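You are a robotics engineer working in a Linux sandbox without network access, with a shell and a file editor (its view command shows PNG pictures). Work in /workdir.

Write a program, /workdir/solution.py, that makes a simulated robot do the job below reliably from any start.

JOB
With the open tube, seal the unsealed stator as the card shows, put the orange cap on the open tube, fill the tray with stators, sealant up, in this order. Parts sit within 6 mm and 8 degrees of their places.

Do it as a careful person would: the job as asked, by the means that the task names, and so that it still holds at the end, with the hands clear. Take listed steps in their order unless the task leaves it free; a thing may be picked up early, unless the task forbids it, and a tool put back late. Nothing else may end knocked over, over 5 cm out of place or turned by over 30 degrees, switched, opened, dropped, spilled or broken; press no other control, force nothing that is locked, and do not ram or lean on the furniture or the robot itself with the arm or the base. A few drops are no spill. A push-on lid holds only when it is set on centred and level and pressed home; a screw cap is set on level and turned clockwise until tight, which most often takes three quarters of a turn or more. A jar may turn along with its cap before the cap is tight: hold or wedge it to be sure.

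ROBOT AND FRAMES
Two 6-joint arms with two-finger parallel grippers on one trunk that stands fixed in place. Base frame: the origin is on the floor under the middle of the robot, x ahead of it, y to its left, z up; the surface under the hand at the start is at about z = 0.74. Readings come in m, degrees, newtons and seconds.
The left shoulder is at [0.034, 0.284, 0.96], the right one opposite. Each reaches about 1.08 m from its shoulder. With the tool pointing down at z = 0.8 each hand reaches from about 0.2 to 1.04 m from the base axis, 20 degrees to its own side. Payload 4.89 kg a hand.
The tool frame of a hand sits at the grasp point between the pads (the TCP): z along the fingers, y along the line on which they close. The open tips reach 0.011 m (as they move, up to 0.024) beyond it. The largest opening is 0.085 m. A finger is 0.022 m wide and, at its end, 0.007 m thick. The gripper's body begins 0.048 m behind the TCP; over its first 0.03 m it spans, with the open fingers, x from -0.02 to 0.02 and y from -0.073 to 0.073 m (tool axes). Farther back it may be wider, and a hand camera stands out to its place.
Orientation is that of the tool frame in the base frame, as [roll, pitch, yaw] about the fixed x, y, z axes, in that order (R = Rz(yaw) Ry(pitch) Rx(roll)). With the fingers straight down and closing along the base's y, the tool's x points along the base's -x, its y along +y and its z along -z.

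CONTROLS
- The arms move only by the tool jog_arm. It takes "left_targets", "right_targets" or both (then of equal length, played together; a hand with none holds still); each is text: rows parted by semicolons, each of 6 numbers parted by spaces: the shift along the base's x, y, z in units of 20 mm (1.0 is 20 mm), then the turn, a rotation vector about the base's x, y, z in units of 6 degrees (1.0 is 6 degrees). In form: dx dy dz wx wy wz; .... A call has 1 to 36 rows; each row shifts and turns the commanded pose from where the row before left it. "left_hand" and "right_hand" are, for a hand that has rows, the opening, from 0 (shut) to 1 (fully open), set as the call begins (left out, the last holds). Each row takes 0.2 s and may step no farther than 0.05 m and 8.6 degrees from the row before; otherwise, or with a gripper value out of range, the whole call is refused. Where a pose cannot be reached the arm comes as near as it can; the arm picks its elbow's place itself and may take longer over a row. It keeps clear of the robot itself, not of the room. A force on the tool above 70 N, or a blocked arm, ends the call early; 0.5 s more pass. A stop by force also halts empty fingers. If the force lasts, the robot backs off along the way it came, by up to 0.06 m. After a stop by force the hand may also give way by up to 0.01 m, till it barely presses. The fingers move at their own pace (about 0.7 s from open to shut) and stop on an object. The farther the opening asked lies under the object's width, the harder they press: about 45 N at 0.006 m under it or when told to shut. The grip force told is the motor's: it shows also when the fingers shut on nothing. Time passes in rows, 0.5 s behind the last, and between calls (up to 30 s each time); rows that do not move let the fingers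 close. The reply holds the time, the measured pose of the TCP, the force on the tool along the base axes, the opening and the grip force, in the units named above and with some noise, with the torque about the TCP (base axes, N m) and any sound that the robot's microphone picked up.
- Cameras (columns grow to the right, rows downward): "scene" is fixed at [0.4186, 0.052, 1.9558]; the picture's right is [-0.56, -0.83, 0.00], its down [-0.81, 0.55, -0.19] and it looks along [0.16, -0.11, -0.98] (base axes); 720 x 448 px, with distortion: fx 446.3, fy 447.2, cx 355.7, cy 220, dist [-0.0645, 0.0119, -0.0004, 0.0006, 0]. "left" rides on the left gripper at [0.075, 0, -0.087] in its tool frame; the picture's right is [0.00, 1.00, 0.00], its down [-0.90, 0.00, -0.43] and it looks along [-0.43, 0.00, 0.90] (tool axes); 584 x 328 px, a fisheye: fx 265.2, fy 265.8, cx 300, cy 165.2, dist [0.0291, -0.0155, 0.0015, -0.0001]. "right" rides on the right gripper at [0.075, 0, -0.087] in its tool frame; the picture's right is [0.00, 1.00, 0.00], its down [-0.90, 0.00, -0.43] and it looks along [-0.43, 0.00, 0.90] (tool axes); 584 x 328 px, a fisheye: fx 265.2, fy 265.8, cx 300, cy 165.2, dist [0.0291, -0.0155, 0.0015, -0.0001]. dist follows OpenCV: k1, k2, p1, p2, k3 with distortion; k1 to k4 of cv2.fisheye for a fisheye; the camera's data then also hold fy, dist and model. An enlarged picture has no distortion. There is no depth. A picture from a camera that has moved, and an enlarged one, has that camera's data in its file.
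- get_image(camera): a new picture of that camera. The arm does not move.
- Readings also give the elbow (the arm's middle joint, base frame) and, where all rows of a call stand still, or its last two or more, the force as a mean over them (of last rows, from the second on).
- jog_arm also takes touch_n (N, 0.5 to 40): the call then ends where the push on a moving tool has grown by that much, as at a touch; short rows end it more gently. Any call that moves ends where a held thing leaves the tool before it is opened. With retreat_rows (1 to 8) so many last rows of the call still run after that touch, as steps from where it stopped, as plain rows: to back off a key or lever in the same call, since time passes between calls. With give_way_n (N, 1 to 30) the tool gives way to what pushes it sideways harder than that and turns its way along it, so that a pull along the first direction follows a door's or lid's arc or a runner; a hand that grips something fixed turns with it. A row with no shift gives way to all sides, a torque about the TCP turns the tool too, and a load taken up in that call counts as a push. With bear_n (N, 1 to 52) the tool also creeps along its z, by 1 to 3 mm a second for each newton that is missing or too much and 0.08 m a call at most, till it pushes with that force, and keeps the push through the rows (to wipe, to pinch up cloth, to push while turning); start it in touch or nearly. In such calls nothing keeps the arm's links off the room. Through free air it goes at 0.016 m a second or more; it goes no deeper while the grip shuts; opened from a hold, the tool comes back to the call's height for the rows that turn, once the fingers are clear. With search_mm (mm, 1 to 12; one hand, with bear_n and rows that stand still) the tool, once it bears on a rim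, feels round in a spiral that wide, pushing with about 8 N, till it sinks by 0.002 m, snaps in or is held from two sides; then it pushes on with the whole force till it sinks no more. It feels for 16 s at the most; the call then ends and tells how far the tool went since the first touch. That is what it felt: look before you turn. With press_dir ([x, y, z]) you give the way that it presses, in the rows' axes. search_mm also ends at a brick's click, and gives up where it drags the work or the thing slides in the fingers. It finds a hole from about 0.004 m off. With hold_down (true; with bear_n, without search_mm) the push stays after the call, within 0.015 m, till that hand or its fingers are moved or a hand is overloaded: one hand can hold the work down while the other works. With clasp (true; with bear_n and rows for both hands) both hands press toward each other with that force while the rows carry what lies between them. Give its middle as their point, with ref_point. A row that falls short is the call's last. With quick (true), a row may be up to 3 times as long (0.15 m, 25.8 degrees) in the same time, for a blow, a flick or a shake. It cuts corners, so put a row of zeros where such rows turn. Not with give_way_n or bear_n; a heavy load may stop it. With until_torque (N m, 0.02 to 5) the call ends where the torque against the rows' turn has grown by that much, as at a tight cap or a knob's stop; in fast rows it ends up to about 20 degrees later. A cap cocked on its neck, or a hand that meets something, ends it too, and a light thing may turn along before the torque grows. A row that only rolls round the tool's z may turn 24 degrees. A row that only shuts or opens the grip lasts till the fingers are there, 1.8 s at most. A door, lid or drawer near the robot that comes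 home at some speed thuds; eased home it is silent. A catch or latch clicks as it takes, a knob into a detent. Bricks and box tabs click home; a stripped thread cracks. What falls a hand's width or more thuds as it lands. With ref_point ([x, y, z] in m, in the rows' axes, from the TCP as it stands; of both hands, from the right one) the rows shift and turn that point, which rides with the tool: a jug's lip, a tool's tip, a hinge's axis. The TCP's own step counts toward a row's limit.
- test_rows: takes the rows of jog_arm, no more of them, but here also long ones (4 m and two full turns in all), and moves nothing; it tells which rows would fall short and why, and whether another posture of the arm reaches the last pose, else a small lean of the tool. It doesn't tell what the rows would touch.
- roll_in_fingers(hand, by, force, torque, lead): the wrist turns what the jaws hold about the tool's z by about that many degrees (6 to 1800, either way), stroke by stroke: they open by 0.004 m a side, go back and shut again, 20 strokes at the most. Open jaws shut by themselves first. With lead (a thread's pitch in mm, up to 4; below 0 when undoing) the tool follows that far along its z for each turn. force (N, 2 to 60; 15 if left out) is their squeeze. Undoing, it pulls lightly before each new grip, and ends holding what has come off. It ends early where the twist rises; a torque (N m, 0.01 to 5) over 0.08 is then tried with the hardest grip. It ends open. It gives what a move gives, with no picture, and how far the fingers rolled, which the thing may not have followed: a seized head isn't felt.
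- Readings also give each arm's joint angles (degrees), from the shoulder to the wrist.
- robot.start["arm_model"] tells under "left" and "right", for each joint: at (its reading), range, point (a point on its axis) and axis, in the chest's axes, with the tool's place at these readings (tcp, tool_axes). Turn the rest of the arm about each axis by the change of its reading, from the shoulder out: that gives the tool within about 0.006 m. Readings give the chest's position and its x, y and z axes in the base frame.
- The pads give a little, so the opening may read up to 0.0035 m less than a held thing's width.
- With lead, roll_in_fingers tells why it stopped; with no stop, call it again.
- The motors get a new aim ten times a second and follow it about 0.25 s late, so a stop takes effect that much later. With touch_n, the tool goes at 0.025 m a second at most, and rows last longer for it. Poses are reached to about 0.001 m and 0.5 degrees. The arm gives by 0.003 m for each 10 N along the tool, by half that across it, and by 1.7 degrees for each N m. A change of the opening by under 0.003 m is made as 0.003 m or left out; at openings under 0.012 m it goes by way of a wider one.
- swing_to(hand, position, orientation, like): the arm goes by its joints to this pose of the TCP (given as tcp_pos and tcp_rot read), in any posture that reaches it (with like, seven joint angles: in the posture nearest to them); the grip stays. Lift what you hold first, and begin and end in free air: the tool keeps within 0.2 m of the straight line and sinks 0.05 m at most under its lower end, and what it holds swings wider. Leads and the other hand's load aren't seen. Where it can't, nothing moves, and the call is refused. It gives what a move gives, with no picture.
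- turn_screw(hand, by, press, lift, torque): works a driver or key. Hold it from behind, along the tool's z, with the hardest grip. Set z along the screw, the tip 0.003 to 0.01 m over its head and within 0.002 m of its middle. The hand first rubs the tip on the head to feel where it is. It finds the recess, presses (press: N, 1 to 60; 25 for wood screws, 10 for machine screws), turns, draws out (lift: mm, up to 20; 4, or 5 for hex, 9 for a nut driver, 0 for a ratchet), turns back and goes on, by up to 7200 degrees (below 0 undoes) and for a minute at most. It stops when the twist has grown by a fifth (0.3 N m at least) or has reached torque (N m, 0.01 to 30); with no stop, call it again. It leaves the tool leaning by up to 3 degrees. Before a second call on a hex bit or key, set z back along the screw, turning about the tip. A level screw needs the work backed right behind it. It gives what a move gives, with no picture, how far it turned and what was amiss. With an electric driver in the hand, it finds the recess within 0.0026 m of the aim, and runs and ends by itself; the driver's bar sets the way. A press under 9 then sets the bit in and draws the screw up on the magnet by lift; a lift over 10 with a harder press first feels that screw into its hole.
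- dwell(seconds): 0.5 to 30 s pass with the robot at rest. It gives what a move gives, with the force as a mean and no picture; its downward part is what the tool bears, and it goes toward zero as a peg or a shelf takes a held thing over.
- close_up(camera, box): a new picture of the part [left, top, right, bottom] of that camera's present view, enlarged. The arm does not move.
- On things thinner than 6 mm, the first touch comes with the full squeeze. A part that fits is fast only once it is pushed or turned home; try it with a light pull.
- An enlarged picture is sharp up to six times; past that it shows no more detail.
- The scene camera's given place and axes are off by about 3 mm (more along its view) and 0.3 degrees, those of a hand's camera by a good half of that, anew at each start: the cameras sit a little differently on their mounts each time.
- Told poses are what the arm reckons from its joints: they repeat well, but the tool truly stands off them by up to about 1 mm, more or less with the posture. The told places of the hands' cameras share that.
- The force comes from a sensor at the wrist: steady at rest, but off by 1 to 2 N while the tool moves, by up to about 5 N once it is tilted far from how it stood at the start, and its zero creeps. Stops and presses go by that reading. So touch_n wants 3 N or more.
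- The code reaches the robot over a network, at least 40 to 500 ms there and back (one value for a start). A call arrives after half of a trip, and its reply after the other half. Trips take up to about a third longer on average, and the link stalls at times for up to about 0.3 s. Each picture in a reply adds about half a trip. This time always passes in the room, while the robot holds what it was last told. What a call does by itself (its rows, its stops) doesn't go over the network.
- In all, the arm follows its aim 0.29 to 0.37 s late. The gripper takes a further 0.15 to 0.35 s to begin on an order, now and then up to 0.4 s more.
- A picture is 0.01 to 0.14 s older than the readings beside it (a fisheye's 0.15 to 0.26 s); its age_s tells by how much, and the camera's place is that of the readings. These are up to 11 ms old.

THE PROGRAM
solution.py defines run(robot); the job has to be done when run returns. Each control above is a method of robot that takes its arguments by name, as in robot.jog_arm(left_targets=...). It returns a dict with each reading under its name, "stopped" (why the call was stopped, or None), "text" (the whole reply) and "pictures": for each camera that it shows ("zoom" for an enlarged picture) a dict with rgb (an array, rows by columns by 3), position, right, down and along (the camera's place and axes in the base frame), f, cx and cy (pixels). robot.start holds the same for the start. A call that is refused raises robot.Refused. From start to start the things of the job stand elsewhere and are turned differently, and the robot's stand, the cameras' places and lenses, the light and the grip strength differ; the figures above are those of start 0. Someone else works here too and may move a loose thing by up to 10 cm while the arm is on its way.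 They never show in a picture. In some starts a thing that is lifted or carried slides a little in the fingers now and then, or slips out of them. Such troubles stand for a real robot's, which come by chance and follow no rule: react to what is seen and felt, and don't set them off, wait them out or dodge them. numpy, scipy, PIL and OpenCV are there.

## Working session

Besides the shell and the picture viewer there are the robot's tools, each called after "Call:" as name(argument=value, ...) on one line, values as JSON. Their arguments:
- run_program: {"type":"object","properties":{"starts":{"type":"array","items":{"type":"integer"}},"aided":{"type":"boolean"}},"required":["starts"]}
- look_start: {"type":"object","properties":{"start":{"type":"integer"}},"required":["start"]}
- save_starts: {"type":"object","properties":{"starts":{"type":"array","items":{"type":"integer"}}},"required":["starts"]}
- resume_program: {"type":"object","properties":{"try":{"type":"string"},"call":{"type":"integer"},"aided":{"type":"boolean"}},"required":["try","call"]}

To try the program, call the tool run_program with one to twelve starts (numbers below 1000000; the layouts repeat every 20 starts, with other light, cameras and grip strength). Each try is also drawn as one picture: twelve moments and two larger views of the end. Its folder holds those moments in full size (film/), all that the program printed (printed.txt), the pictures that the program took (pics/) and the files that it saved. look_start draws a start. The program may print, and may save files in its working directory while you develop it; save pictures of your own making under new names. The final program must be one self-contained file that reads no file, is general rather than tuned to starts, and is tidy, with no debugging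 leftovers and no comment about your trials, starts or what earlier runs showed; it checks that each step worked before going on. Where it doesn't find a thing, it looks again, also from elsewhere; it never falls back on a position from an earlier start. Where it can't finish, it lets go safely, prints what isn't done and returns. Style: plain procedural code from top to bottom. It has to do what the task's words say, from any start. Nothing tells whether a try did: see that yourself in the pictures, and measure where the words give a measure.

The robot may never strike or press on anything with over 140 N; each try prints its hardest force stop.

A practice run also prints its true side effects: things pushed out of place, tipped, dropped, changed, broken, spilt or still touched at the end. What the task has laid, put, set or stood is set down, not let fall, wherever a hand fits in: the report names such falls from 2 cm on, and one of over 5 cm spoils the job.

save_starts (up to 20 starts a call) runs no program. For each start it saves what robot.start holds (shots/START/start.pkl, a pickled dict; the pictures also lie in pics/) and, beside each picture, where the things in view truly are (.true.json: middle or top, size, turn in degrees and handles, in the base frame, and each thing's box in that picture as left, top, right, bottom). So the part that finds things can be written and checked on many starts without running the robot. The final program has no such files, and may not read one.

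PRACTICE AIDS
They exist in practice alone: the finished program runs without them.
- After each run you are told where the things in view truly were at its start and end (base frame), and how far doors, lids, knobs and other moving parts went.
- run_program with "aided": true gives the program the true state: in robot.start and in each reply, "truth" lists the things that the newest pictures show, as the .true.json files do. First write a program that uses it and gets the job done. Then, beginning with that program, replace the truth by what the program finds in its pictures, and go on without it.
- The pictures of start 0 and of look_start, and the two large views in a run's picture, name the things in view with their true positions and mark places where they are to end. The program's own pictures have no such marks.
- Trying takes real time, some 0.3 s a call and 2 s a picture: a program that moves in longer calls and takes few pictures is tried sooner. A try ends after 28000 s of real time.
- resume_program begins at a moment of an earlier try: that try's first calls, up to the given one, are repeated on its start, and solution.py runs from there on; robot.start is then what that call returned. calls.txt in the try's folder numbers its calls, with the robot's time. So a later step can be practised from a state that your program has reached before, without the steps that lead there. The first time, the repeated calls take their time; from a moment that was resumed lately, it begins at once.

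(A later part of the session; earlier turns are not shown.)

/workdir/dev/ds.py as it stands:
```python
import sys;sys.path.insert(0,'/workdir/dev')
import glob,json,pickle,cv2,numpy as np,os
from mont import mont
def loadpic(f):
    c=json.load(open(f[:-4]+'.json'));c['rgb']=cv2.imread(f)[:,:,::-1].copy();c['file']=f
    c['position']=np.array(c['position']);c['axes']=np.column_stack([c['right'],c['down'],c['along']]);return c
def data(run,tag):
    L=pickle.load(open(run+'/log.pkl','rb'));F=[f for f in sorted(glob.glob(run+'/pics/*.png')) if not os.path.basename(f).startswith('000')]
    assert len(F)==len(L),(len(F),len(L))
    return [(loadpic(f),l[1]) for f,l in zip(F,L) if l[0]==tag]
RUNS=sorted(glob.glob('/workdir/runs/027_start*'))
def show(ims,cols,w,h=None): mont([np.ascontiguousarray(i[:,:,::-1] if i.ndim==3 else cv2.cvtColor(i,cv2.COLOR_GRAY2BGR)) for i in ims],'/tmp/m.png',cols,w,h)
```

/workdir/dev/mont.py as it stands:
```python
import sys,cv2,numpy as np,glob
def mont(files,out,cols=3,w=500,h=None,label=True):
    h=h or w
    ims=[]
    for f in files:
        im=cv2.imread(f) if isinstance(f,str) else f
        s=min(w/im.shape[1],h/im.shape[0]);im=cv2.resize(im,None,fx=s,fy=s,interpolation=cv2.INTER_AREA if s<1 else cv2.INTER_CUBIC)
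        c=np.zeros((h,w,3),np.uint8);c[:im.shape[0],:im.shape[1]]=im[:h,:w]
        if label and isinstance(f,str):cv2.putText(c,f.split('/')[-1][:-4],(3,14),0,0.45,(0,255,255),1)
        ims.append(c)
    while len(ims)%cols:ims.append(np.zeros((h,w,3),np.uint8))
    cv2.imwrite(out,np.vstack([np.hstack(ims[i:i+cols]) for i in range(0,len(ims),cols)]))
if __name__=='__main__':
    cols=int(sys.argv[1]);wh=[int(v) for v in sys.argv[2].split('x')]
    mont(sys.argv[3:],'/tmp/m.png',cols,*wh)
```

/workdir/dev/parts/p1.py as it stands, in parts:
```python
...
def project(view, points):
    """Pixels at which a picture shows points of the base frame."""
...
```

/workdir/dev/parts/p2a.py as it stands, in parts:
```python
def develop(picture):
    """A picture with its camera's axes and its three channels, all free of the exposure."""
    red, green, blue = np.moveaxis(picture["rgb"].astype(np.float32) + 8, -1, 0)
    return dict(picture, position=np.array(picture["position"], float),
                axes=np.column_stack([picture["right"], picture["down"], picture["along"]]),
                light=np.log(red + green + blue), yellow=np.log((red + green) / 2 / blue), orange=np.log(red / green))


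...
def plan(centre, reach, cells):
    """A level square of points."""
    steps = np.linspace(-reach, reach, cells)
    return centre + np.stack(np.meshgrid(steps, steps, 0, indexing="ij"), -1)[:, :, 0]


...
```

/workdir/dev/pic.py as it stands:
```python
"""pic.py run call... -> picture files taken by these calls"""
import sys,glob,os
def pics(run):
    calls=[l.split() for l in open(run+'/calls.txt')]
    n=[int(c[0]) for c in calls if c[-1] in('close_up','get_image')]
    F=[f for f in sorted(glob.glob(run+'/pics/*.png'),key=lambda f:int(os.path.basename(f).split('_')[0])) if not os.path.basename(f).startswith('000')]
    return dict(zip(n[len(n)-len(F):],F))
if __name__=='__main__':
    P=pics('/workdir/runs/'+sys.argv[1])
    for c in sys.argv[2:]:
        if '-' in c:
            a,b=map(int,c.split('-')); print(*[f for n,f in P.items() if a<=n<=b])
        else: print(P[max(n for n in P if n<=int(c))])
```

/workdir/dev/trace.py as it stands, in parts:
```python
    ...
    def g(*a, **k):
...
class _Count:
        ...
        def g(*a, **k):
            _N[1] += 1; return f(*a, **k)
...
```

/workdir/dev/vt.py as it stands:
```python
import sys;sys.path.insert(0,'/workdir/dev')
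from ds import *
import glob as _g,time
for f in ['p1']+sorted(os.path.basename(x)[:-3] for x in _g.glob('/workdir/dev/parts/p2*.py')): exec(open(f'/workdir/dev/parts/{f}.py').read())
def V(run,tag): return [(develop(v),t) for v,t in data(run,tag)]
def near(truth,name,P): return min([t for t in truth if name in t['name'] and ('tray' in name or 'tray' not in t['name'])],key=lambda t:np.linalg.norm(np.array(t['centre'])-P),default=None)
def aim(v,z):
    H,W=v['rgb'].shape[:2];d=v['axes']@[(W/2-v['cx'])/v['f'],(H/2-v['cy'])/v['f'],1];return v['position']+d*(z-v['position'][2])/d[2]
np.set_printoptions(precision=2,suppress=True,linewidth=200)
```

Call:
run_program(starts=[0,1,4,5,6,7])

```text
start 0: the program ran to its end; ended at 1366 s after 803 calls; force stops 0; side effects: harm booked: fouled (batch stator0, law seal: 0 to 1); harm booked: stray ml (test bench, law seal: unset to 0.2462); picture: runs/041_start0/film.png
truly, at the start (base frame, m): open tube middle [0.429, -0.012, 0.75], turned -92.0 degrees; unsealed stator middle [0.441, -0.189, 0.753], turned -22.0 degrees; taped stator middle [0.517, 0.164, 0.753], turned 3.0 degrees; taped stator middle [0.658, 0.178, 0.753], turned -105.0 degrees; taped stator middle [0.843, 0.174, 0.753], turned 89.0 degrees; taped stator middle [0.452, 0.286, 0.753], turned -117.0 degrees; taped stator middle [0.585, 0.366, 0.753], turned -1.0 degrees; taped stator middle [0.854, 0.331, 0.753], turned 65.0 degrees; taped stator middle [0.455, -0.439, 0.753], turned -119.0 degrees; taped stator middle [0.648, -0.455, 0.753], turned 0.0 degrees; taped stator middle [0.778, -0.485, 0.753], turned -63.0 degrees; taped stator middle [0.442, -0.596, 0.753], turned -85.0 degrees; taped stator middle [0.601, -0.616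, 0.753], turned 15.0 degrees; orange cap middle [0.396, -0.318, 0.76], turned -96.0 degrees; batch stator tray middle [0.71, -0.13, 0.758], turned 0.0 degrees
truly, at the end (base frame, m): open tube middle [0.43, -0.011, 0.75], turned -92.0 degrees; taped stator middle [0.588, -0.296, 0.754], turned -86.0 degrees; unsealed stator middle [0.711, -0.185, 0.754], turned -23.0 degrees; taped stator middle [0.712, 0.035, 0.754], turned -87.0 degrees; taped stator middle [0.828, 0.035, 0.754], turned -104.0 degrees; taped stator middle [0.589, -0.188, 0.754], turned 88.0 degrees; taped stator middle [0.591, -0.076, 0.754], turned -115.0 degrees; taped stator middle [0.709, -0.077, 0.754], turned -1.0 degrees; taped stator middle [0.592, 0.032, 0.754], turned 65.0 degrees; taped stator middle [0.831, -0.077, 0.754], turned -121.0 degrees; taped stator middle [0.828, -0.297, 0.754], turned -1.0 degrees; taped stator middle [0.709, -0.299, 0.754], turned 23.0 degrees; taped stator middle [0.829, -0.188, 0.754], turned 45.0 degrees; yellow plug middle [0.435, 0.53, 0.746], turned 90.0 degrees; green plug middle [0.5, 0.54, 0.746], turned 90.0 degrees; white plug middle [0.565, 0.53, 0.746], turned 90.0 degrees
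Not done: filling the tray (only 11 stators are seated).

start 1: the program ran to its end; ended at 1098 s after 645 calls; force stops 0; side effects: harm booked: fouled (batch stator0, law seal: 0 to 1); harm booked: stray ml (batch stator0, law seal: 0.0 to 0.1087); picture: runs/041_start1/film.png
truly, at the start (base frame, m): open tube middle [0.486, -0.065, 0.75], turned -94.0 degrees; unsealed stator middle [0.505, -0.228, 0.753], turned 15.0 degrees; taped stator middle [0.537, 0.23, 0.753], turned 122.0 degrees; taped stator middle [0.676, 0.222, 0.753], turned -34.0 degrees; taped stator middle [0.852, 0.21, 0.753], turned -102.0 degrees; taped stator middle [0.517, 0.378, 0.753], turned 166.0 degrees; taped stator middle [0.692, 0.348, 0.753], turned -158.0 degrees; taped stator middle [0.889, 0.348, 0.753], turned -132.0 degrees; taped stator middle [0.501, -0.477, 0.753], turned 72.0 degrees; taped stator middle [0.645, -0.477, 0.753], turned 13.0 degrees; taped stator middle [0.94, -0.445, 0.753], turned 48.0 degrees; taped stator middle [0.547, -0.606, 0.753], turned 45.0 degrees; taped stator middle [0.76, -0.589, 0.753], turned 72.0 degrees; orange cap middle [0.442, -0.369, 0.76], turned -98.0 degrees; batch stator tray middle [0.76, -0.13, 0.758], turned 0.0 degrees
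truly, at the end (base frame, m): open tube middle [0.484, -0.064, 0.75], turned -93.0 degrees; unsealed stator middle [0.64, -0.294, 0.754], turned 14.0 degrees; taped stator middle [0.641, -0.187, 0.754], turned 123.0 degrees; taped stator middle [0.879, 0.035, 0.754], turned -35.0 degrees; taped stator middle [0.759, 0.034, 0.754], turned 169.0 degrees; taped stator middle [0.76, -0.077, 0.754], turned 167.0 degrees; taped stator middle [0.641, 0.032, 0.754], turned -145.0 degrees; taped stator middle [0.64, -0.078, 0.754], turned -132.0 degrees; taped stator middle [0.761, -0.185, 0.754], turned 72.0 degrees; taped stator middle [0.88, -0.295, 0.754], turned 12.0 degrees; taped stator middle [0.881, -0.074, 0.754], turned 48.0 degrees; taped stator middle [0.88, -0.185, 0.754], turned 45.0 degrees; taped stator middle [0.761, -0.293, 0.754], turned -123.0 degrees; yellow plug middle [0.485, 0.53, 0.746], turned 90.0 degrees; green plug middle [0.55, 0.54, 0.746], turned 90.0 degrees; white plug middle [0.615, 0.53, 0.746], turned 90.0 degrees

start 4: the program ran to its end; ended at 1174 s after 628 calls; force stops 0; side effects: harm booked: fouled (batch stator0, law seal: 0 to 1); harm booked: stray ml (batch stator0, law seal: 0.0 to 0.126); picture: runs/041_start4/film.png
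truly, at the start (base frame, m): open tube middle [0.406, 0.021, 0.75], turned -80.0 degrees; unsealed stator middle [0.412, -0.129, 0.753], turned -4.0 degrees; taped stator middle [0.424, 0.23, 0.753], turned 31.0 degrees; taped stator middle [0.651, 0.259, 0.753], turned -77.0 degrees; taped stator middle [0.786, 0.262, 0.753], turned 147.0 degrees; taped stator middle [0.384, 0.366, 0.753], turned -65.0 degrees; taped stator middle [0.567, 0.458, 0.753], turned -71.0 degrees; taped stator middle [0.712, 0.387, 0.753], turned -176.0 degrees; taped stator middle [0.415, -0.373, 0.753], turned 91.0 degrees; taped stator middle [0.557, -0.397, 0.753], turned 44.0 degrees; taped stator middle [0.752, -0.432, 0.753], turned 133.0 degrees; taped stator middle [0.466, -0.537, 0.753], turned 126.0 degrees; taped stator middle [0.628, -0.544, 0.753], turned -159.0 degrees; batch stator tray middle [0.66, -0.08, 0.758], turned 0.0 degrees; orange cap middle [0.436, -0.285, 0.76], turned -84.0 degrees
truly, at the end (base frame, m): open tube middle [0.406, 0.022, 0.75], turned -80.0 degrees; taped stator middle [0.54, -0.243, 0.754], turned -82.0 degrees; unsealed stator middle [0.542, -0.135, 0.754], turned -3.0 degrees; taped stator middle [0.658, -0.026, 0.754], turned 31.0 degrees; taped stator middle [0.78, 0.086, 0.754], turned -80.0 degrees; taped stator middle [0.66, 0.084, 0.754], turned 57.0 degrees; taped stator middle [0.78, -0.026, 0.754], turned -65.0 degrees; taped stator middle [0.54, -0.027, 0.754], turned -71.0 degrees; taped stator middle [0.541, 0.082, 0.754], turned -175.0 degrees; taped stator middle [0.783, -0.137, 0.754], turned -173.0 degrees; taped stator middle [0.78, -0.247, 0.754], turned 45.0 degrees; taped stator middle [0.661, -0.246, 0.754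], turned -135.0 degrees; taped stator middle [0.663, -0.136, 0.754], turned 126.0 degrees; yellow plug middle [0.385, 0.58, 0.746], turned 90.0 degrees; green plug middle [0.45, 0.59, 0.746], turned 90.0 degrees; white plug middle [0.515, 0.58, 0.746], turned 90.0 degrees

start 5: the program ran to its end; ended at 1042 s after 656 calls; force stops 0; side effects: harm booked: fouled (batch stator0, law seal: 0 to 1); harm booked: stray ml (test bench, law seal: unset to 0.246); picture: runs/041_start5/film.png
truly, at the start (base frame, m): open tube middle [0.514, 0.086, 0.75], turned -92.0 degrees; unsealed stator middle [0.457, -0.104, 0.753], turned -87.0 degrees; taped stator middle [0.493, 0.252, 0.753], turned 61.0 degrees; taped stator middle [0.642, 0.236, 0.753], turned -89.0 degrees; taped stator middle [0.754, 0.222, 0.753], turned 45.0 degrees; taped stator middle [0.534, 0.404, 0.753], turned 155.0 degrees; taped stator middle [0.7, 0.426, 0.753], turned 168.0 degrees; taped stator middle [0.842, 0.375, 0.753], turned 79.0 degrees; taped stator middle [0.52, -0.403, 0.753], turned 128.0 degrees; taped stator middle [0.649, -0.392, 0.753], turned 42.0 degrees; taped stator middle [0.902, -0.415, 0.753], turned -37.0 degrees; taped stator middle [0.511, -0.573, 0.753], turned 92.0 degrees; taped stator middle [0.752, -0.555, 0.753], turned -169.0 degrees; orange cap middle [0.482, -0.219, 0.76], turned -96.0 degrees; batch stator tray middle [0.76, -0.08, 0.758], turned 0.0 degrees; white plug middle [0.615, 0.58, 0.746], turned 90.0 degrees
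truly, at the end (base frame, m): open tube middle [0.514, 0.088, 0.75], turned 87.0 degrees; taped stator middle [0.643, -0.247, 0.754], turned 127.0 degrees; unsealed stator middle [0.763, -0.138, 0.754], turned -87.0 degrees; taped stator middle [0.885, -0.03, 0.754], turned 60.0 degrees; taped stator middle [0.765, 0.08, 0.754], turned -179.0 degrees; taped stator middle [0.884, 0.08, 0.754], turned 45.0 degrees; taped stator middle [0.764, -0.029, 0.754], turned 156.0 degrees; taped stator middle [0.644, -0.03, 0.754], turned 168.0 degrees; taped stator middle [0.646, 0.081, 0.754], turned 70.0 degrees; taped stator middle [0.882, -0.247, 0.754], turned 42.0 degrees; taped stator middle [0.642, -0.137, 0.754], turned -36.0 degrees; taped stator middle [0.882, -0.137, 0.754], turned 107.0 degrees; taped stator middle [0.764, -0.248, 0.754], turned -169.0 degrees; yellow plug middle [0.485, 0.58, 0.746], turned 90.0 degrees; green plug middle [0.55, 0.59, 0.746], turned 90.0 degrees; white plug middle [0.615, 0.58, 0.746], turned 90.0 degrees

start 6: the program ran to its end; ended at 924 s after 616 calls; force stops 0; side effects: none; picture: runs/041_start6/film.png
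truly, at the start (base frame, m): open tube middle [0.41, 0.069, 0.75], turned -96.0 degrees; unsealed stator middle [0.403, -0.126, 0.753], turned -79.0 degrees; taped stator middle [0.395, 0.28, 0.753], turned 133.0 degrees; taped stator middle [0.545, 0.286, 0.753], turned -89.0 degrees; taped stator middle [0.677, 0.311, 0.753], turned 55.0 degrees; taped stator middle [0.422, 0.401, 0.753], turned 105.0 degrees; taped stator middle [0.557, 0.463, 0.753], turned -25.0 degrees; taped stator middle [0.753, 0.47, 0.753], turned -110.0 degrees; taped stator middle [0.495, -0.419, 0.753], turned 8.0 degrees; taped stator middle [0.6, -0.346, 0.753], turned 3.0 degrees; taped stator middle [0.722, -0.38, 0.753], turned -1.0 degrees; taped stator middle [0.376, -0.471, 0.753], turned -45.0 degrees; taped stator middle [0.624, -0.482, 0.753], turned -87.0 degrees; orange cap middle [0.353, -0.233, 0.76], turned -100.0 degrees; batch stator tray middle [0.66, -0.03, 0.758], turned 0.0 degrees
truly, at the end (base frame, m): open tube middle [0.411, 0.072, 0.75], turned -97.0 degrees; taped stator middle [0.541, -0.193, 0.754], turned -162.0 degrees; unsealed stator middle [0.661, -0.084, 0.754], turned -79.0 degrees; taped stator middle [0.661, 0.021, 0.754], turned 135.0 degrees; taped stator middle [0.778, 0.13, 0.754], turned -90.0 degrees; taped stator middle [0.658, 0.132, 0.754], turned -34.0 degrees; taped stator middle [0.538, 0.023, 0.754], turned 105.0 degrees; taped stator middle [0.539, 0.134, 0.754], turned -24.0 degrees; taped stator middle [0.779, 0.022, 0.754], turned -110.0 degrees; taped stator middle [0.779, -0.084, 0.754], turned 8.0 degrees; taped stator middle [0.779, -0.196, 0.754], turned 3.0 degrees; taped stator middle [0.659, -0.196, 0.754], turned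 88.0 degrees; taped stator middle [0.538, -0.083, 0.754], turned -45.0 degrees; yellow plug middle [0.385, 0.63, 0.746], turned 90.0 degrees; green plug middle [0.45, 0.64, 0.746], turned 90.0 degrees; white plug middle [0.515, 0.63, 0.746], turned 90.0 degrees

start 7: the program ran to its end; ended at 1140 s after 607 calls; force stops 0; side effects: harm booked: stray ml (test bench, law seal: unset to 0.2461); picture: runs/041_start7/film.png
truly, at the start (base frame, m): open tube middle [0.34, 0.035, 0.75], turned -75.0 degrees; unsealed stator middle [0.348, -0.18, 0.753], turned 48.0 degrees; taped stator middle [0.332, 0.181, 0.753], turned -89.0 degrees; taped stator middle [0.493, 0.156, 0.753], turned 4.0 degrees; taped stator middle [0.667, 0.18, 0.753], turned -159.0 degrees; taped stator middle [0.374, 0.346, 0.753], turned -75.0 degrees; taped stator middle [0.567, 0.34, 0.753], turned 164.0 degrees; taped stator middle [0.725, 0.307, 0.753], turned -140.0 degrees; taped stator middle [0.342, -0.443, 0.753], turned -104.0 degrees; taped stator middle [0.536, -0.447, 0.753], turned 67.0 degrees; taped stator middle [0.743, -0.469, 0.753], turned 98.0 degrees; taped stator middle [0.373, -0.618, 0.753], turned 173.0 degrees; taped stator middle [0.552, -0.582, 0.753], turned -41.0 degrees; orange cap middle [0.396, -0.267, 0.76], turned -79.0 degrees; batch stator tray middle [0.61, -0.13, 0.758], turned 0.0 degrees; white plug middle [0.465, 0.53, 0.746], turned 90.0 degrees
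truly, at the end (base frame, m): open tube middle [0.339, 0.035, 0.75], turned -76.0 degrees; unsealed stator middle [0.495, -0.297, 0.754], turned 49.0 degrees; taped stator middle [0.493, -0.186, 0.754], turned -89.0 degrees; taped stator middle [0.732, 0.032, 0.754], turned 34.0 degrees; taped stator middle [0.613, 0.035, 0.754], turned 112.0 degrees; taped stator middle [0.614, -0.076, 0.754], turned -74.0 degrees; taped stator middle [0.494, -0.077, 0.754], turned 165.0 degrees; taped stator middle [0.494, 0.033, 0.754], turned -141.0 degrees; taped stator middle [0.614, -0.186, 0.754], turned -103.0 degrees; taped stator middle [0.737, -0.297, 0.754], turned 67.0 degrees; taped stator middle [0.733, -0.076, 0.754], turned 99.0 degrees; taped stator middle [0.736, -0.185, 0.754], turned 173.0 degrees; taped stator middle [0.615, -0.297, 0.754], turned 50.0 degrees; green plug middle [0.4, 0.54, 0.746], turned 90.0 degrees; white plug middle [0.465, 0.53, 0.746], turned 90.0 degrees; yellow plug middle [0.335, 0.53, 0.746], turned 90.0 degrees
```

```bash
cd /workdir; cat > dev/grips.py <<'E'
import re,sys
for r in sys.argv[1:]:
    print(r);out=[]
    for l in open(r+'/log.txt'):
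        if '> fill_tray' in l: break
        m=re.search(r'grip l 0\.(0[12]\d+) w0\.(\d+) g([\d.]+)',l)
        if m: out.append('%.1f/%.1f/%s'%(int(m[1])/10,int(m[2])/10,m[3]))
        m=re.search(r'bead_volume ([\d.]+)',l)
        if m: out.append('[%d]'%float(m[1]))
        m=re.search(r'< change ([\d.]+)',l)
        if m: out.append('c%.2f'%float(m[1]))
        if 'DATA' in l and 'True' in l: out.append('BAD')
        if '> dab' in l: out.append('D')
        if '> cap_tube' in l: out.append('CAP')
        if '< dab' in l: out.append(l.split()[-1][0]+'\n')
    print(' '.join(out))
E
python3 dev/grips.py runs/041_start*
```

```text
runs/041_start0
[2] 26.4/29.3/12.3 [13] 26.3/29.3/11.8 [22] 26.3/29.3/12.6 [33] 26.9/29.3/10.2 27.0/29.3/10.1 27.1/29.3/6.0 D [33] c0.68 [3] T
 [2] 24.4/28.4/22.3 [57] 26.0/28.8/7.7 D [55] c0.83 BAD [2] F
 [2] 23.2/27.6/24.7 [84] 25.2/27.6/8.0 D F
 [84] 25.2/28.0/9.0 D [84] c0.85 [4] T
 [2] 22.7/27.2/21.2 [91] 24.8/27.2/7.4 D [88] c0.76 [7] T
 [2] 22.5/27.2/20.9 [73] 24.8/27.2/7.4 D [70] c0.95 [7] T
 [2] 22.5/27.2/25.0 [108] 23.3/27.2/19.7 24.9/27.2/7.5 D [137] c0.92 [7] T
 [2] [2] 22.7/27.2/22.4 [104] 24.8/27.2/7.9 D [100] c0.90 [8] T
 [2] 23.2/27.2/21.1 [52] 24.8/27.2/7.5 D [49] c0.16 BAD [2] F
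 [2] 22.4/26.7/21.3 [88] 24.3/26.7/11.0 24.4/26.7/9.8 24.5/26.7/10.4 24.6/26.7/10.1 D F
 [100] 24.3/27.2/11.8 24.9/27.2/11.0 25.0/27.2/10.5 25.1/27.2/10.1 [127] 24.8/27.2/10.5 24.9/27.2/10.7 25.0/27.2/9.9 25.1/27.2/9.8 D [117] c0.87 [8] T
 [2] 23.9/27.2/15.6 [26] 24.4/27.2/12.9 [33] 24.8/27.2/10.7 24.9/27.2/10.6 25.0/27.2/10.0 25.1/27.2/10.8 25.2/27.2/10.9 25.3/27.6/6.0 D [42] c0.07 [8] T
 CAP [2] 25.2/27.6/10.5 25.3/27.6/10.9 25.4/27.6/11.5 25.5/27.6/10.5 25.6/27.6/10.6 25.7/27.6/11.2 [18] 25.2/27.6/11.7 25.3/27.6/11.0 25.4/27.6/10.6 25.5/27.6/10.9 25.6/27.6/10.6 25.7/27.6/10.6 [44] 25.2/27.6/9.2 [73]
runs/041_start1
[2] 26.4/29.7/5.9 [2] 23.0/29.2/13.2 [26] 23.9/29.2/12.4 [37] 26.1/29.7/6.5 D [37] c0.93 [2] T
 [3] 22.1/29.2/17.5 [55] 26.1/29.7/6.5 D [55] c0.40 BAD [2] F
 [3] [3] 22.1/29.2/17.1 [35] 26.1/29.2/6.0 D [35] c0.85 [2] T
 [3] [3] 21.3/29.2/21.4 [80] 26.3/29.2/6.2 D [77] c0.93 [3] T
 [2] 22.2/29.2/16.9 [52] 26.2/29.2/7.2 D [52] c0.95 [2] T
 [2] [3] 22.9/29.2/13.1 [26] 23.8/29.2/12.6 [35] 26.2/29.7/6.4 D [35] c0.95 [2] T
 [3] 21.8/29.2/17.1 [57] 26.0/29.2/6.5 D [55] c0.92 [2] T
 [2] [3] 22.2/29.2/16.9 [49] 26.2/29.2/5.6 D [52] c0.00 BAD [9] F
 [10] 22.1/28.8/17.1 [55] 25.8/29.2/6.8 D [52] c0.87 [3] T
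 [3] 22.0/28.8/16.4 [35] 25.8/29.2/6.7 D [35] N
 [35] 25.8/29.2/8.3 D [37] c0.60 [9] T
 CAP [10] 26.2/29.7/8.3 [11]
runs/041_start4
[2] 26.4/29.6/7.8 [2] 24.5/29.2/12.7 [15] 24.4/29.2/12.9 [33] 26.6/29.6/5.3 D [31] c0.68 [2] T
 [2] 22.1/29.2/20.6 [80] 26.4/29.6/5.7 D [73] c0.70 BAD [2] F
 [3] 22.2/29.2/20.1 [95] 26.4/29.6/5.5 D [84] c0.85 [3] T
 [3] 22.6/29.2/19.8 [95] 26.5/29.6/5.9 D [91] c0.94 [2] T
 [2] 23.5/29.2/16.1 [57] [55] 26.4/29.2/7.3 D [55] c0.90 [2] T
 [2] 24.2/29.2/12.9 [29] 26.5/29.2/5.7 D [27] c0.96 [2] T
 [3] 23.3/29.2/16.0 [52] 26.4/29.2/6.2 D [55] c0.86 [3] T
 [3] 23.4/29.2/16.0 [60] 26.5/29.2/5.2 D [57] c0.10 BAD [3] F
 [2] [3] 23.0/29.2/19.9 [63] 26.7/29.6/6.0 D [63] c0.87 [2] T
 [2] 23.1/29.2/17.4 [44] 26.5/29.6/5.9 D [44] c0.32 [2] T
 CAP [3] 26.3/29.6/9.6 26.9/29.6/7.2 [132]
runs/041_start5
[2] 26.4/29.1/8.1 [2] 24.8/29.1/16.2 [29] 26.7/29.1/6.8 D [27] c0.80 [2] T
 [2] 23.9/29.1/21.9 [67] 26.7/29.1/7.4 D [67] c0.74 BAD [3] F
 [2] 24.0/28.8/22.8 [63] 26.4/28.8/7.6 D [60] c0.73 [3] T
 [2] 23.6/28.5/24.2 [91] 26.1/28.8/7.4 D [88] c0.80 [3] T
 [2] 23.2/28.5/24.6 [142] 26.1/28.8/8.0 [142] 26.4/28.5/5.6 D F
 [137] 26.0/28.5/10.5 26.2/28.5/9.6 D [127] c0.96 [2] T
 [2] 25.1/28.5/14.8 [15] 25.2/28.5/12.5 [24] 25.3/28.5/12.4 [31] 26.1/28.5/10.2 26.2/28.5/9.5 D [31] c0.94 [3] T
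 [2] 24.7/28.5/16.7 [44] 26.1/28.8/6.8 D [42] c0.76 [2] T
 [2] 23.4/28.5/24.5 [91] 26.1/28.8/7.4 D [91] c0.55 BAD [3] F
 [2] 23.4/28.2/20.7 [73] 25.8/28.5/7.1 D [70] c0.91 [2] T
 [2] 23.0/28.2/25.0 [108] 24.6/28.5/16.8 26.2/28.5/7.2 D [117] c0.90 [8] T
 CAP [7] 26.1/28.8/7.7 [35]
runs/041_start6
[2] [2] 26.4/29.2/9.3 [2] 25.2/29.2/12.8 [10] 24.9/29.2/15.5 [27] 26.8/29.2/8.8 D [24] c0.77 [2] T
 [2] 24.6/29.2/16.1 [24] 25.3/29.2/13.1 [39] 26.8/29.2/8.1 D [35] c0.76 BAD [2] F
 [2] 24.4/28.8/17.8 [57] 26.4/29.2/5.5 D [52] c0.70 [2] T
 [2] 22.5/27.7/17.5 [63] 25.3/27.7/5.6 D [57] c0.80 [3] T
 [2] 21.8/27.7/19.0 [60] 25.3/27.7/5.9 D [57] c0.94 [8] T
 [2] 21.9/27.7/19.3 [57] 25.3/27.7/5.5 D [55] c0.94 [2] T
 [2] 21.4/26.6/19.3 [67] 24.2/26.6/8.4 D [63] c0.76 [8] T
 [2] 22.1/26.6/16.3 [27] 24.2/26.6/8.4 D [26] c0.70 BAD [9] F
 [2] 22.0/26.6/19.3 [42] 24.2/26.6/10.0 24.3/26.6/10.9 24.4/26.6/8.1 D [47] c0.88 [7] T
 [2] 22.2/26.6/16.6 [31] 24.2/26.6/7.8 D [29] c0.19 [7] T
 CAP [2] 24.2/27.4/9.9 25.1/27.4/8.3 [4]
runs/041_start7
[3] 26.4/29.2/8.4 [3] 24.9/29.2/17.1 [39] 26.8/29.2/7.2 D [37] c0.82 [3] T
 [2] [3] 24.4/29.2/16.5 [39] 26.8/29.2/6.7 D [37] c0.17 BAD [3] F
 [3] [3] 23.9/28.8/20.7 [91] 26.4/29.2/7.6 D [91] c0.96 [5] T
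 [5] 24.4/28.8/15.7 [39] 26.4/28.8/7.3 D [39] c0.77 [3] T
 [3] 24.1/28.8/17.7 [60] 26.4/28.8/6.4 D [55] c0.92 [3] T
 [3] 23.7/28.8/17.5 [63] 26.4/29.2/7.1 D [57] c0.93 [3] T
 [3] [3] 24.0/28.8/17.1 [60] 26.4/29.2/7.5 D [60] c0.90 [3] T
 [3] 24.3/28.8/15.2 [35] 26.4/29.2/7.5 D [29] c0.23 BAD [2] F
 [3] 24.0/28.8/17.3 [70] 26.4/29.2/6.9 D [67] c0.92 [2] T
 [3] 24.1/28.8/17.7 [60] 26.4/29.2/6.7 D [57] c0.84 [2] T
 CAP [4] 26.5/29.6/8.2 [108]
```

```bash
cd /workdir; for k in 4 5 7; do awk '/> cap_tube/{f=1} /> fill_tray/{f=0} f' runs/041_start$k/log.txt | grep -E "bead_volume|cap_depth|cap_model|NOTE|move l|press_cap" | cut -c1-140 | tail -n +3; echo; done; python3 dev/mont.py 4 400x400 $(for k in 4 5 7; do n=$(awk '/> cap_tube/{f=1} f' runs/041_start$k/log.txt | grep -m1 "< see_nozzle" | sed 's/.*#\([0-9]*\).*/\1/'); python3 dev/pic.py 041_start$k $((n-1)); m=$(grep -m1 "fit cap_model" runs/041_start$k/log.txt | sed 's/.*#\([0-9]*\).*/\1/'); python3 dev/pic.py 041_start$k $((m-1)) $m; m=$(grep "cap_depth" runs/041_start$k/log.txt | tail -1 | sed 's/.*#\([0-9]*\).*/\1/'); python3 dev/pic.py 041_start$k $m; done)
```

```text
 574.6 #343    move l [0.6511 0.0156 1.0595] [  0. -25.] err [-0.2 -0.4  0. ] F[-0.1  0.3  0.9] w0.0448 g0.1
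 580.0 #345    move l [0.4065 0.0073 0.9   ] [99. -0.] err [0.9 0.9 0.4] F[ 0.8 -0.2 -0.1] w0.0448 g0.1
 582.7 #347   move l [0.4068 0.0097 0.8063] [100.  10.] err [-0.5 -0.3  0. ] F[0.2 0.7 1.1] w0.0448 g0.0
 586.0 #348   move l [0.4068 0.0097 0.7663] [100.  10.] err [-0.  -0.2  0.2] F[ 0.5 -0.3  0.2] w0.0448 g0.0
 586.0 #349   < bead_volume 3.263
 593.5 #353    move l [0.4068 0.0095 0.7967] [100.  10.] err [ 0.4 -0.1  0.1] F[ 0.6 -0.3 -0.9] w0.0296 g7.1
 595.2 #354   move l [0.4072 0.0094 0.83  ] [100.  10.] err [-0.3  0.4  0.3] F[ 0.8 -0.1 -0.5] w0.0296 g7.0
 599.4 #355   move l [0.4133 0.0329 0.8559] [ 60. -74.] err [ 0.5  0.3 -1.2] F[-1.2  3.7  2.4] w0.0296 g7.1
 602.0 #356   NOTE ['stopped in row 9 (left hand): the force on the tool changed by as much as was asked; the commanded pose now li']
 602.0 #356   move l [0.4133 0.0329 0.8299] [ 60. -74.] err [ 0.9 -0.   6.9] F[-1.7  4.1  3.3] w0.0296 g7.8 FAIL
 607.1 #359    < bead_volume 132.2
 607.1 #360  < cap_depth None
 635.0 #373   fit cap_model ([ 0.406  -0.0109  0.8893  0.0175  0.0083  0.9998],0.4217)
 646.5 #379  < cap_depth 0.0365
 646.5 #379  > press_cap ()
 652.7 #382   NOTE ['stopped in row 7 (right hand): the force on the tool changed by as much as was asked; the commanded pose now l']
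 661.2 #388   NOTE ['heard: snap']
 663.1 #389  < press_cap True
 668.7 #391  move l [0.4133 0.0335 0.8571] [ 60. -74.] err [-0.2  0.  -0.4] F[-1.6  3.6  1.8] w0.0296 g7.7
 672.9 #392   move l [0.4068 0.0127 0.7964] [100.  10.] err [-0.   0.1  0.4] F[ 0.3  0.2 -0.2] w0.0296 g7.6
 675.8 #393   NOTE ['stopped in row 10 (left hand): the force on the tool changed by as much as was asked; the commanded pose now l']
 675.8 #393   move l [0.4068 0.0127 0.7664] [100.  10.] err [ 0.7  0.  -0.1] F[0.3 0.2 0.1] w0.0296 g7.4 FAIL
 679.5 #395  move l [0.4075 0.0127 0.87  ] [100.  10.] err [-0.4  0.1  0.8] F[ 0.   0.2 -0.3] w0.0452 g0.0
 684.2 #396  move l [0.42 0.5  1.08] [0. 0.] err [ 0.3 -0.9  0.2] F[-0.6  0.3 -0.3] w0.0852 g0.2

 542.3 #384   move l [0.5174 0.0778 0.8063] [87. 10.] err [-0.5 -0.3  0.1] F[-0.3  1.  -0.9] w0.0451 g0.1
 545.3 #385   move l [0.5174 0.0778 0.7663] [88. 10.] err [ 0.3  0.6 -0.4] F[ 0.3  0.4 -1.1] w0.0451 g0.2
 545.3 #386   < bead_volume 7.989
 548.4 #388    move l [0.5177 0.0784 0.796 ] [88. 10.] err [ 0.6 -0.3  0. ] F[-0.2  0.3 -1.8] w0.0288 g7.6
 549.7 #389   move l [0.5183 0.0781 0.83  ] [88. 10.] err [-0.4 -0.2  0. ] F[-0.2  0.9 -1.6] w0.0288 g7.5
 553.5 #390   move l [0.5222 0.098  0.8553] [ 60. -74.] err [-0.1 -0.6 -0.4] F[-1.  -1.1  0.3] w0.0288 g7.7
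 555.8 #391   NOTE ['stopped in row 9 (left hand): the force on the tool changed by as much as was asked; the commanded pose now li']
 555.8 #391   move l [0.5222 0.098  0.8293] [ 60. -74.] err [-0.4  0.2  6.8] F[-1.1 -1.4  0.9] w0.0288 g12.2 FAIL
 560.6 #394    < bead_volume 35.57
 560.6 #395  < cap_depth None
 586.0 #408   fit cap_model ([0.5143 0.0547 0.8882 0.0141 0.017  0.9998],0.4309)
 595.8 #414  < cap_depth 0.0354
 595.8 #414  > press_cap ()
 600.9 #417   NOTE ['stopped in row 7 (right hand): the force on the tool changed by as much as was asked; the commanded pose now l']
 608.0 #423   NOTE ['heard: snap']
 609.6 #424  < press_cap True
 615.3 #426  move l [0.522  0.0981 0.8567] [ 60. -74.] err [-0.1  0.1 -0.2] F[-1.2 -1.2  0.3] w0.0288 g11.6
 619.1 #427   move l [0.5143 0.0781 0.797 ] [88.  9.] err [-0.1  0.6  0.2] F[-0.1  0.4 -1.1] w0.0288 g11.8
 621.9 #428   move l [0.5143 0.0781 0.767 ] [88.  9.] err [-0.1  0.3  0. ] F[-0.3  0.6 -0.5] w0.0288 g11.4
 625.0 #430  move l [0.5142 0.0784 0.87  ] [88.  9.] err [ 0.  -0.2 -0.4] F[ 0.7  0.9 -1.1] w0.0448 g0.0
 629.0 #431  move l [0.42 0.5  1.08] [-0.  0.] err [ 0.1 -0.9 -0.2] F[-0.1  0.2 -0.9] w0.0848 g0.1

 581.8 #342   move l [0.342  0.0243 0.8063] [104.  10.] err [ 0.2  0.  -0.9] F[-0.7 -0.6 -0.7] w0.0452 g0.2
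 584.8 #343   move l [0.342  0.0243 0.7663] [104.  10.] err [ 0.5 -0.2  0.2] F[-0.8 -0.7 -0.5] w0.0452 g0.0
 584.8 #344   < bead_volume 4.19
 589.0 #346    move l [0.3425 0.0241 0.7966] [104.  10.] err [-0.1  0.2  0.2] F[-0.8 -0.4 -1.4] w0.0296 g8.6
 590.6 #347   move l [0.3424 0.0243 0.83  ] [104.  10.] err [-0.3  0.2 -0.6] F[-0.9 -0.7 -1.4] w0.0296 g8.1
 594.8 #348   move l [0.3481 0.047  0.8552] [ 60. -74.] err [-0.3 -0.4  0.2] F[ 4.5  2.2 -5.3] w0.0296 g7.8
 597.4 #349   NOTE ['stopped in row 8 (left hand): the force on the tool changed by as much as was asked; the commanded pose now li']
 597.4 #349   move l [0.3481 0.047  0.8292] [ 60. -74.] err [-0.3 -0.6  7.8] F[ 4.3  2.1 -5. ] w0.0296 g12.2 FAIL
 602.3 #352    < bead_volume 108.7
 602.3 #353  < cap_depth None
 631.6 #366   fit cap_model ([ 0.3413  0.0016  0.889  -0.0187 -0.0612  0.998 ],0.4251)
 643.5 #372  < cap_depth 0.0363
 643.5 #372  > press_cap ()
 649.7 #375   NOTE ['stopped in row 7 (right hand): the force on the tool changed by as much as was asked; the commanded pose now l']
 656.8 #380   NOTE ['heard: snap']
 658.5 #381  < press_cap True
 664.5 #383  move l [0.3479 0.0464 0.8571] [ 60. -74.] err [-0.2 -0.1  0.3] F[ 4.   2.3 -5.3] w0.0296 g11.4
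 668.7 #384   move l [0.3405 0.0268 0.7956] [104.   8.] err [0.3 0.4 0.3] F[-0.6 -0.2 -1.3] w0.0296 g11.5
 671.7 #385   NOTE ['stopped in row 10 (left hand): the force on the tool changed by as much as was asked; the commanded pose now l']
 671.7 #385   move l [0.3405 0.0268 0.7656] [104.   8.] err [ 0.8 -0.5  1.5] F[-1.1 -0.2  0.1] w0.0296 g11.6 FAIL
 675.3 #387  move l [0.3413 0.0263 0.87  ] [104.   8.] err [-0.3  0.3 -0.3] F[-0.9  0.3 -1.2] w0.0448 g0.0
 679.6 #388  move l [0.42 0.5  1.08] [-0. -0.] err [ 1.   0.5 -0.2] F[-0.7 -0.4 -0.8] w0.0848 g0.0
```

View /tmp/m.png

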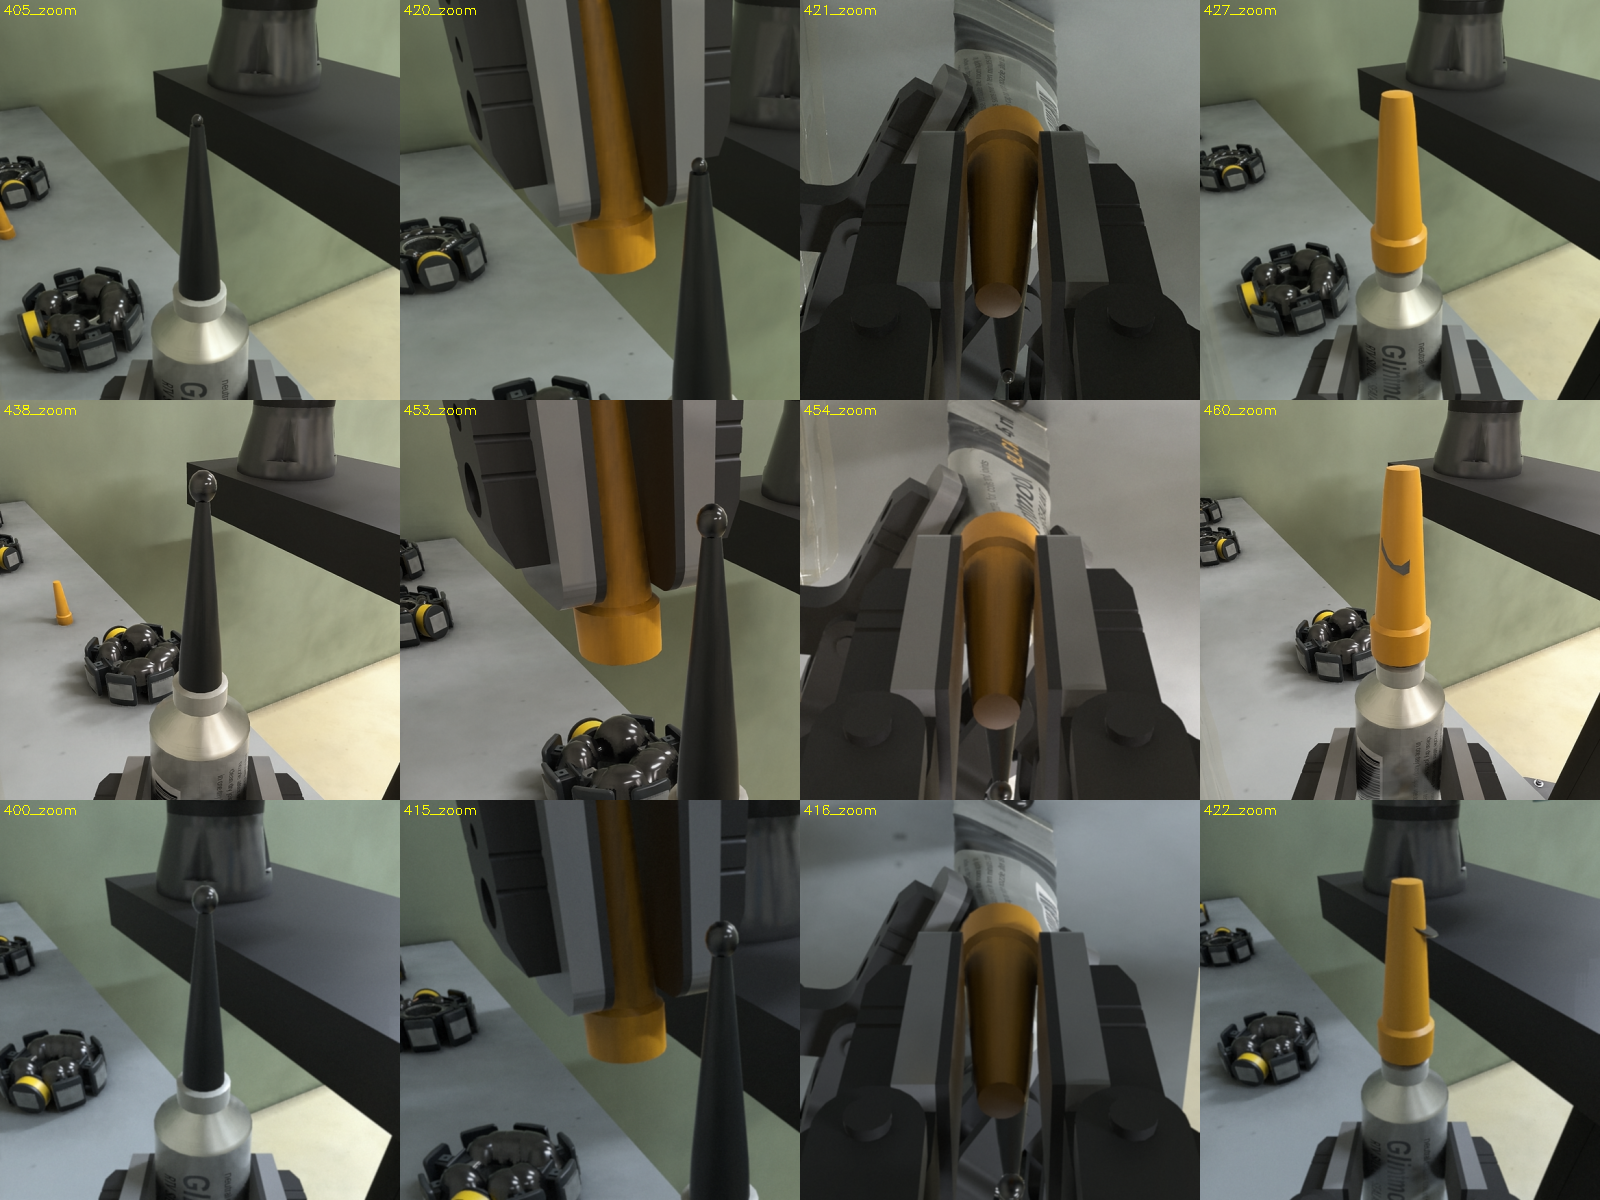

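```bash
cd /workdir; awk '/> cap_tube/{f=1} /> fill_tray/{f=0} f' runs/041_start0/log.txt | grep -E "move l|cap_depth" | tail -11 | cut -c1-140; cat > /tmp/t9.py <<'E'
exec(open('/workdir/dev/vt.py').read())
from pic import pics
import re
ims=[]
for k,c in ((0,(.43,-.06)),(5,(.514,.04)),(7,(.34,-.01))):
    P=pics(f'/workdir/runs/041_start{k}');L=open(f'/workdir/runs/041_start{k}/log.txt').read()
    n0=int(re.search(r'#(\d+) > cap_tube',L)[1]);n1=int(re.search(r'#(\d+) > fill_tray',L)[1])
    wide=[n for n in P if 'zoom' not in P[n]]
    for n in ([m for m in wide if m>n0][0],[m for m in wide if m>n1][0],[m for m in wide if m>n1][3]):
        v=develop(loadpic(P[n]));g=plan(np.array([*c,0.745]),0.15,500)[::-1,::-1]
        ims.append(cv2.remap(v['rgb'],project(v,g.reshape(-1,3)).reshape(500,500,2).astype('f4'),None,cv2.INTER_CUBIC))
show(ims,3,420)
E
python3 /tmp/t9.py
```

```text
 678.0 #457    move l [ 0.4159 -0.0155  0.797 ] [84. 10.] err [ 0.6 -0.2 -0.4] F[-0.4  1.3 -0.2] w0.0276 g9.2
 679.4 #458   move l [ 0.4165 -0.0157  0.83  ] [84. 10.] err [-0.6  0.5  0. ] F[ 0.3  0.3 -0.6] w0.0276 g8.9
 683.2 #459   move l [ 0.4377 -0.0006  0.8573] [ 60. -74.] err [0.4 0.1 0.2] F[ 2.4 -3.2 -2.1] w0.0276 g9.5
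 685.7 #460   move l [ 0.4377 -0.0006  0.8313] [ 60. -74.] err [ 0.8 -0.1  6.4] F[ 2.6 -3.1 -2. ] w0.0276 g12.4 FAIL
 690.6 #464  < cap_depth None
 726.7 #483  < cap_depth 0.0364
 745.6 #494  move l [ 0.4386 -0.0007  0.8579] [ 60. -74.] err [ 0.   0.1 -0.5] F[ 2.6 -3.2 -2.3] w0.0276 g12.1
 749.4 #495   move l [ 0.429  -0.0214  0.797 ] [88.  9.] err [ 0.3 -0.4  1.5] F[-0.3  0.3 -0.4] w0.0276 g12.3
 752.3 #496   move l [ 0.429  -0.0214  0.767 ] [88.  9.] err [0.5 0.  0.4] F[-0.4  1.1  1.4] w0.0276 g12.2
 755.6 #498  move l [ 0.4296 -0.0214  0.87  ] [88.  9.] err [-0.4  0.   0.6] F[-0.1  0.6  0. ] w0.0448 g0.0
 760.2 #499  move l [0.42 0.5  1.08] [-0.  0.] err [0.4 0.7 0. ] F[ 0.8  0.2 -0.5] w0.0848 g0.0
```

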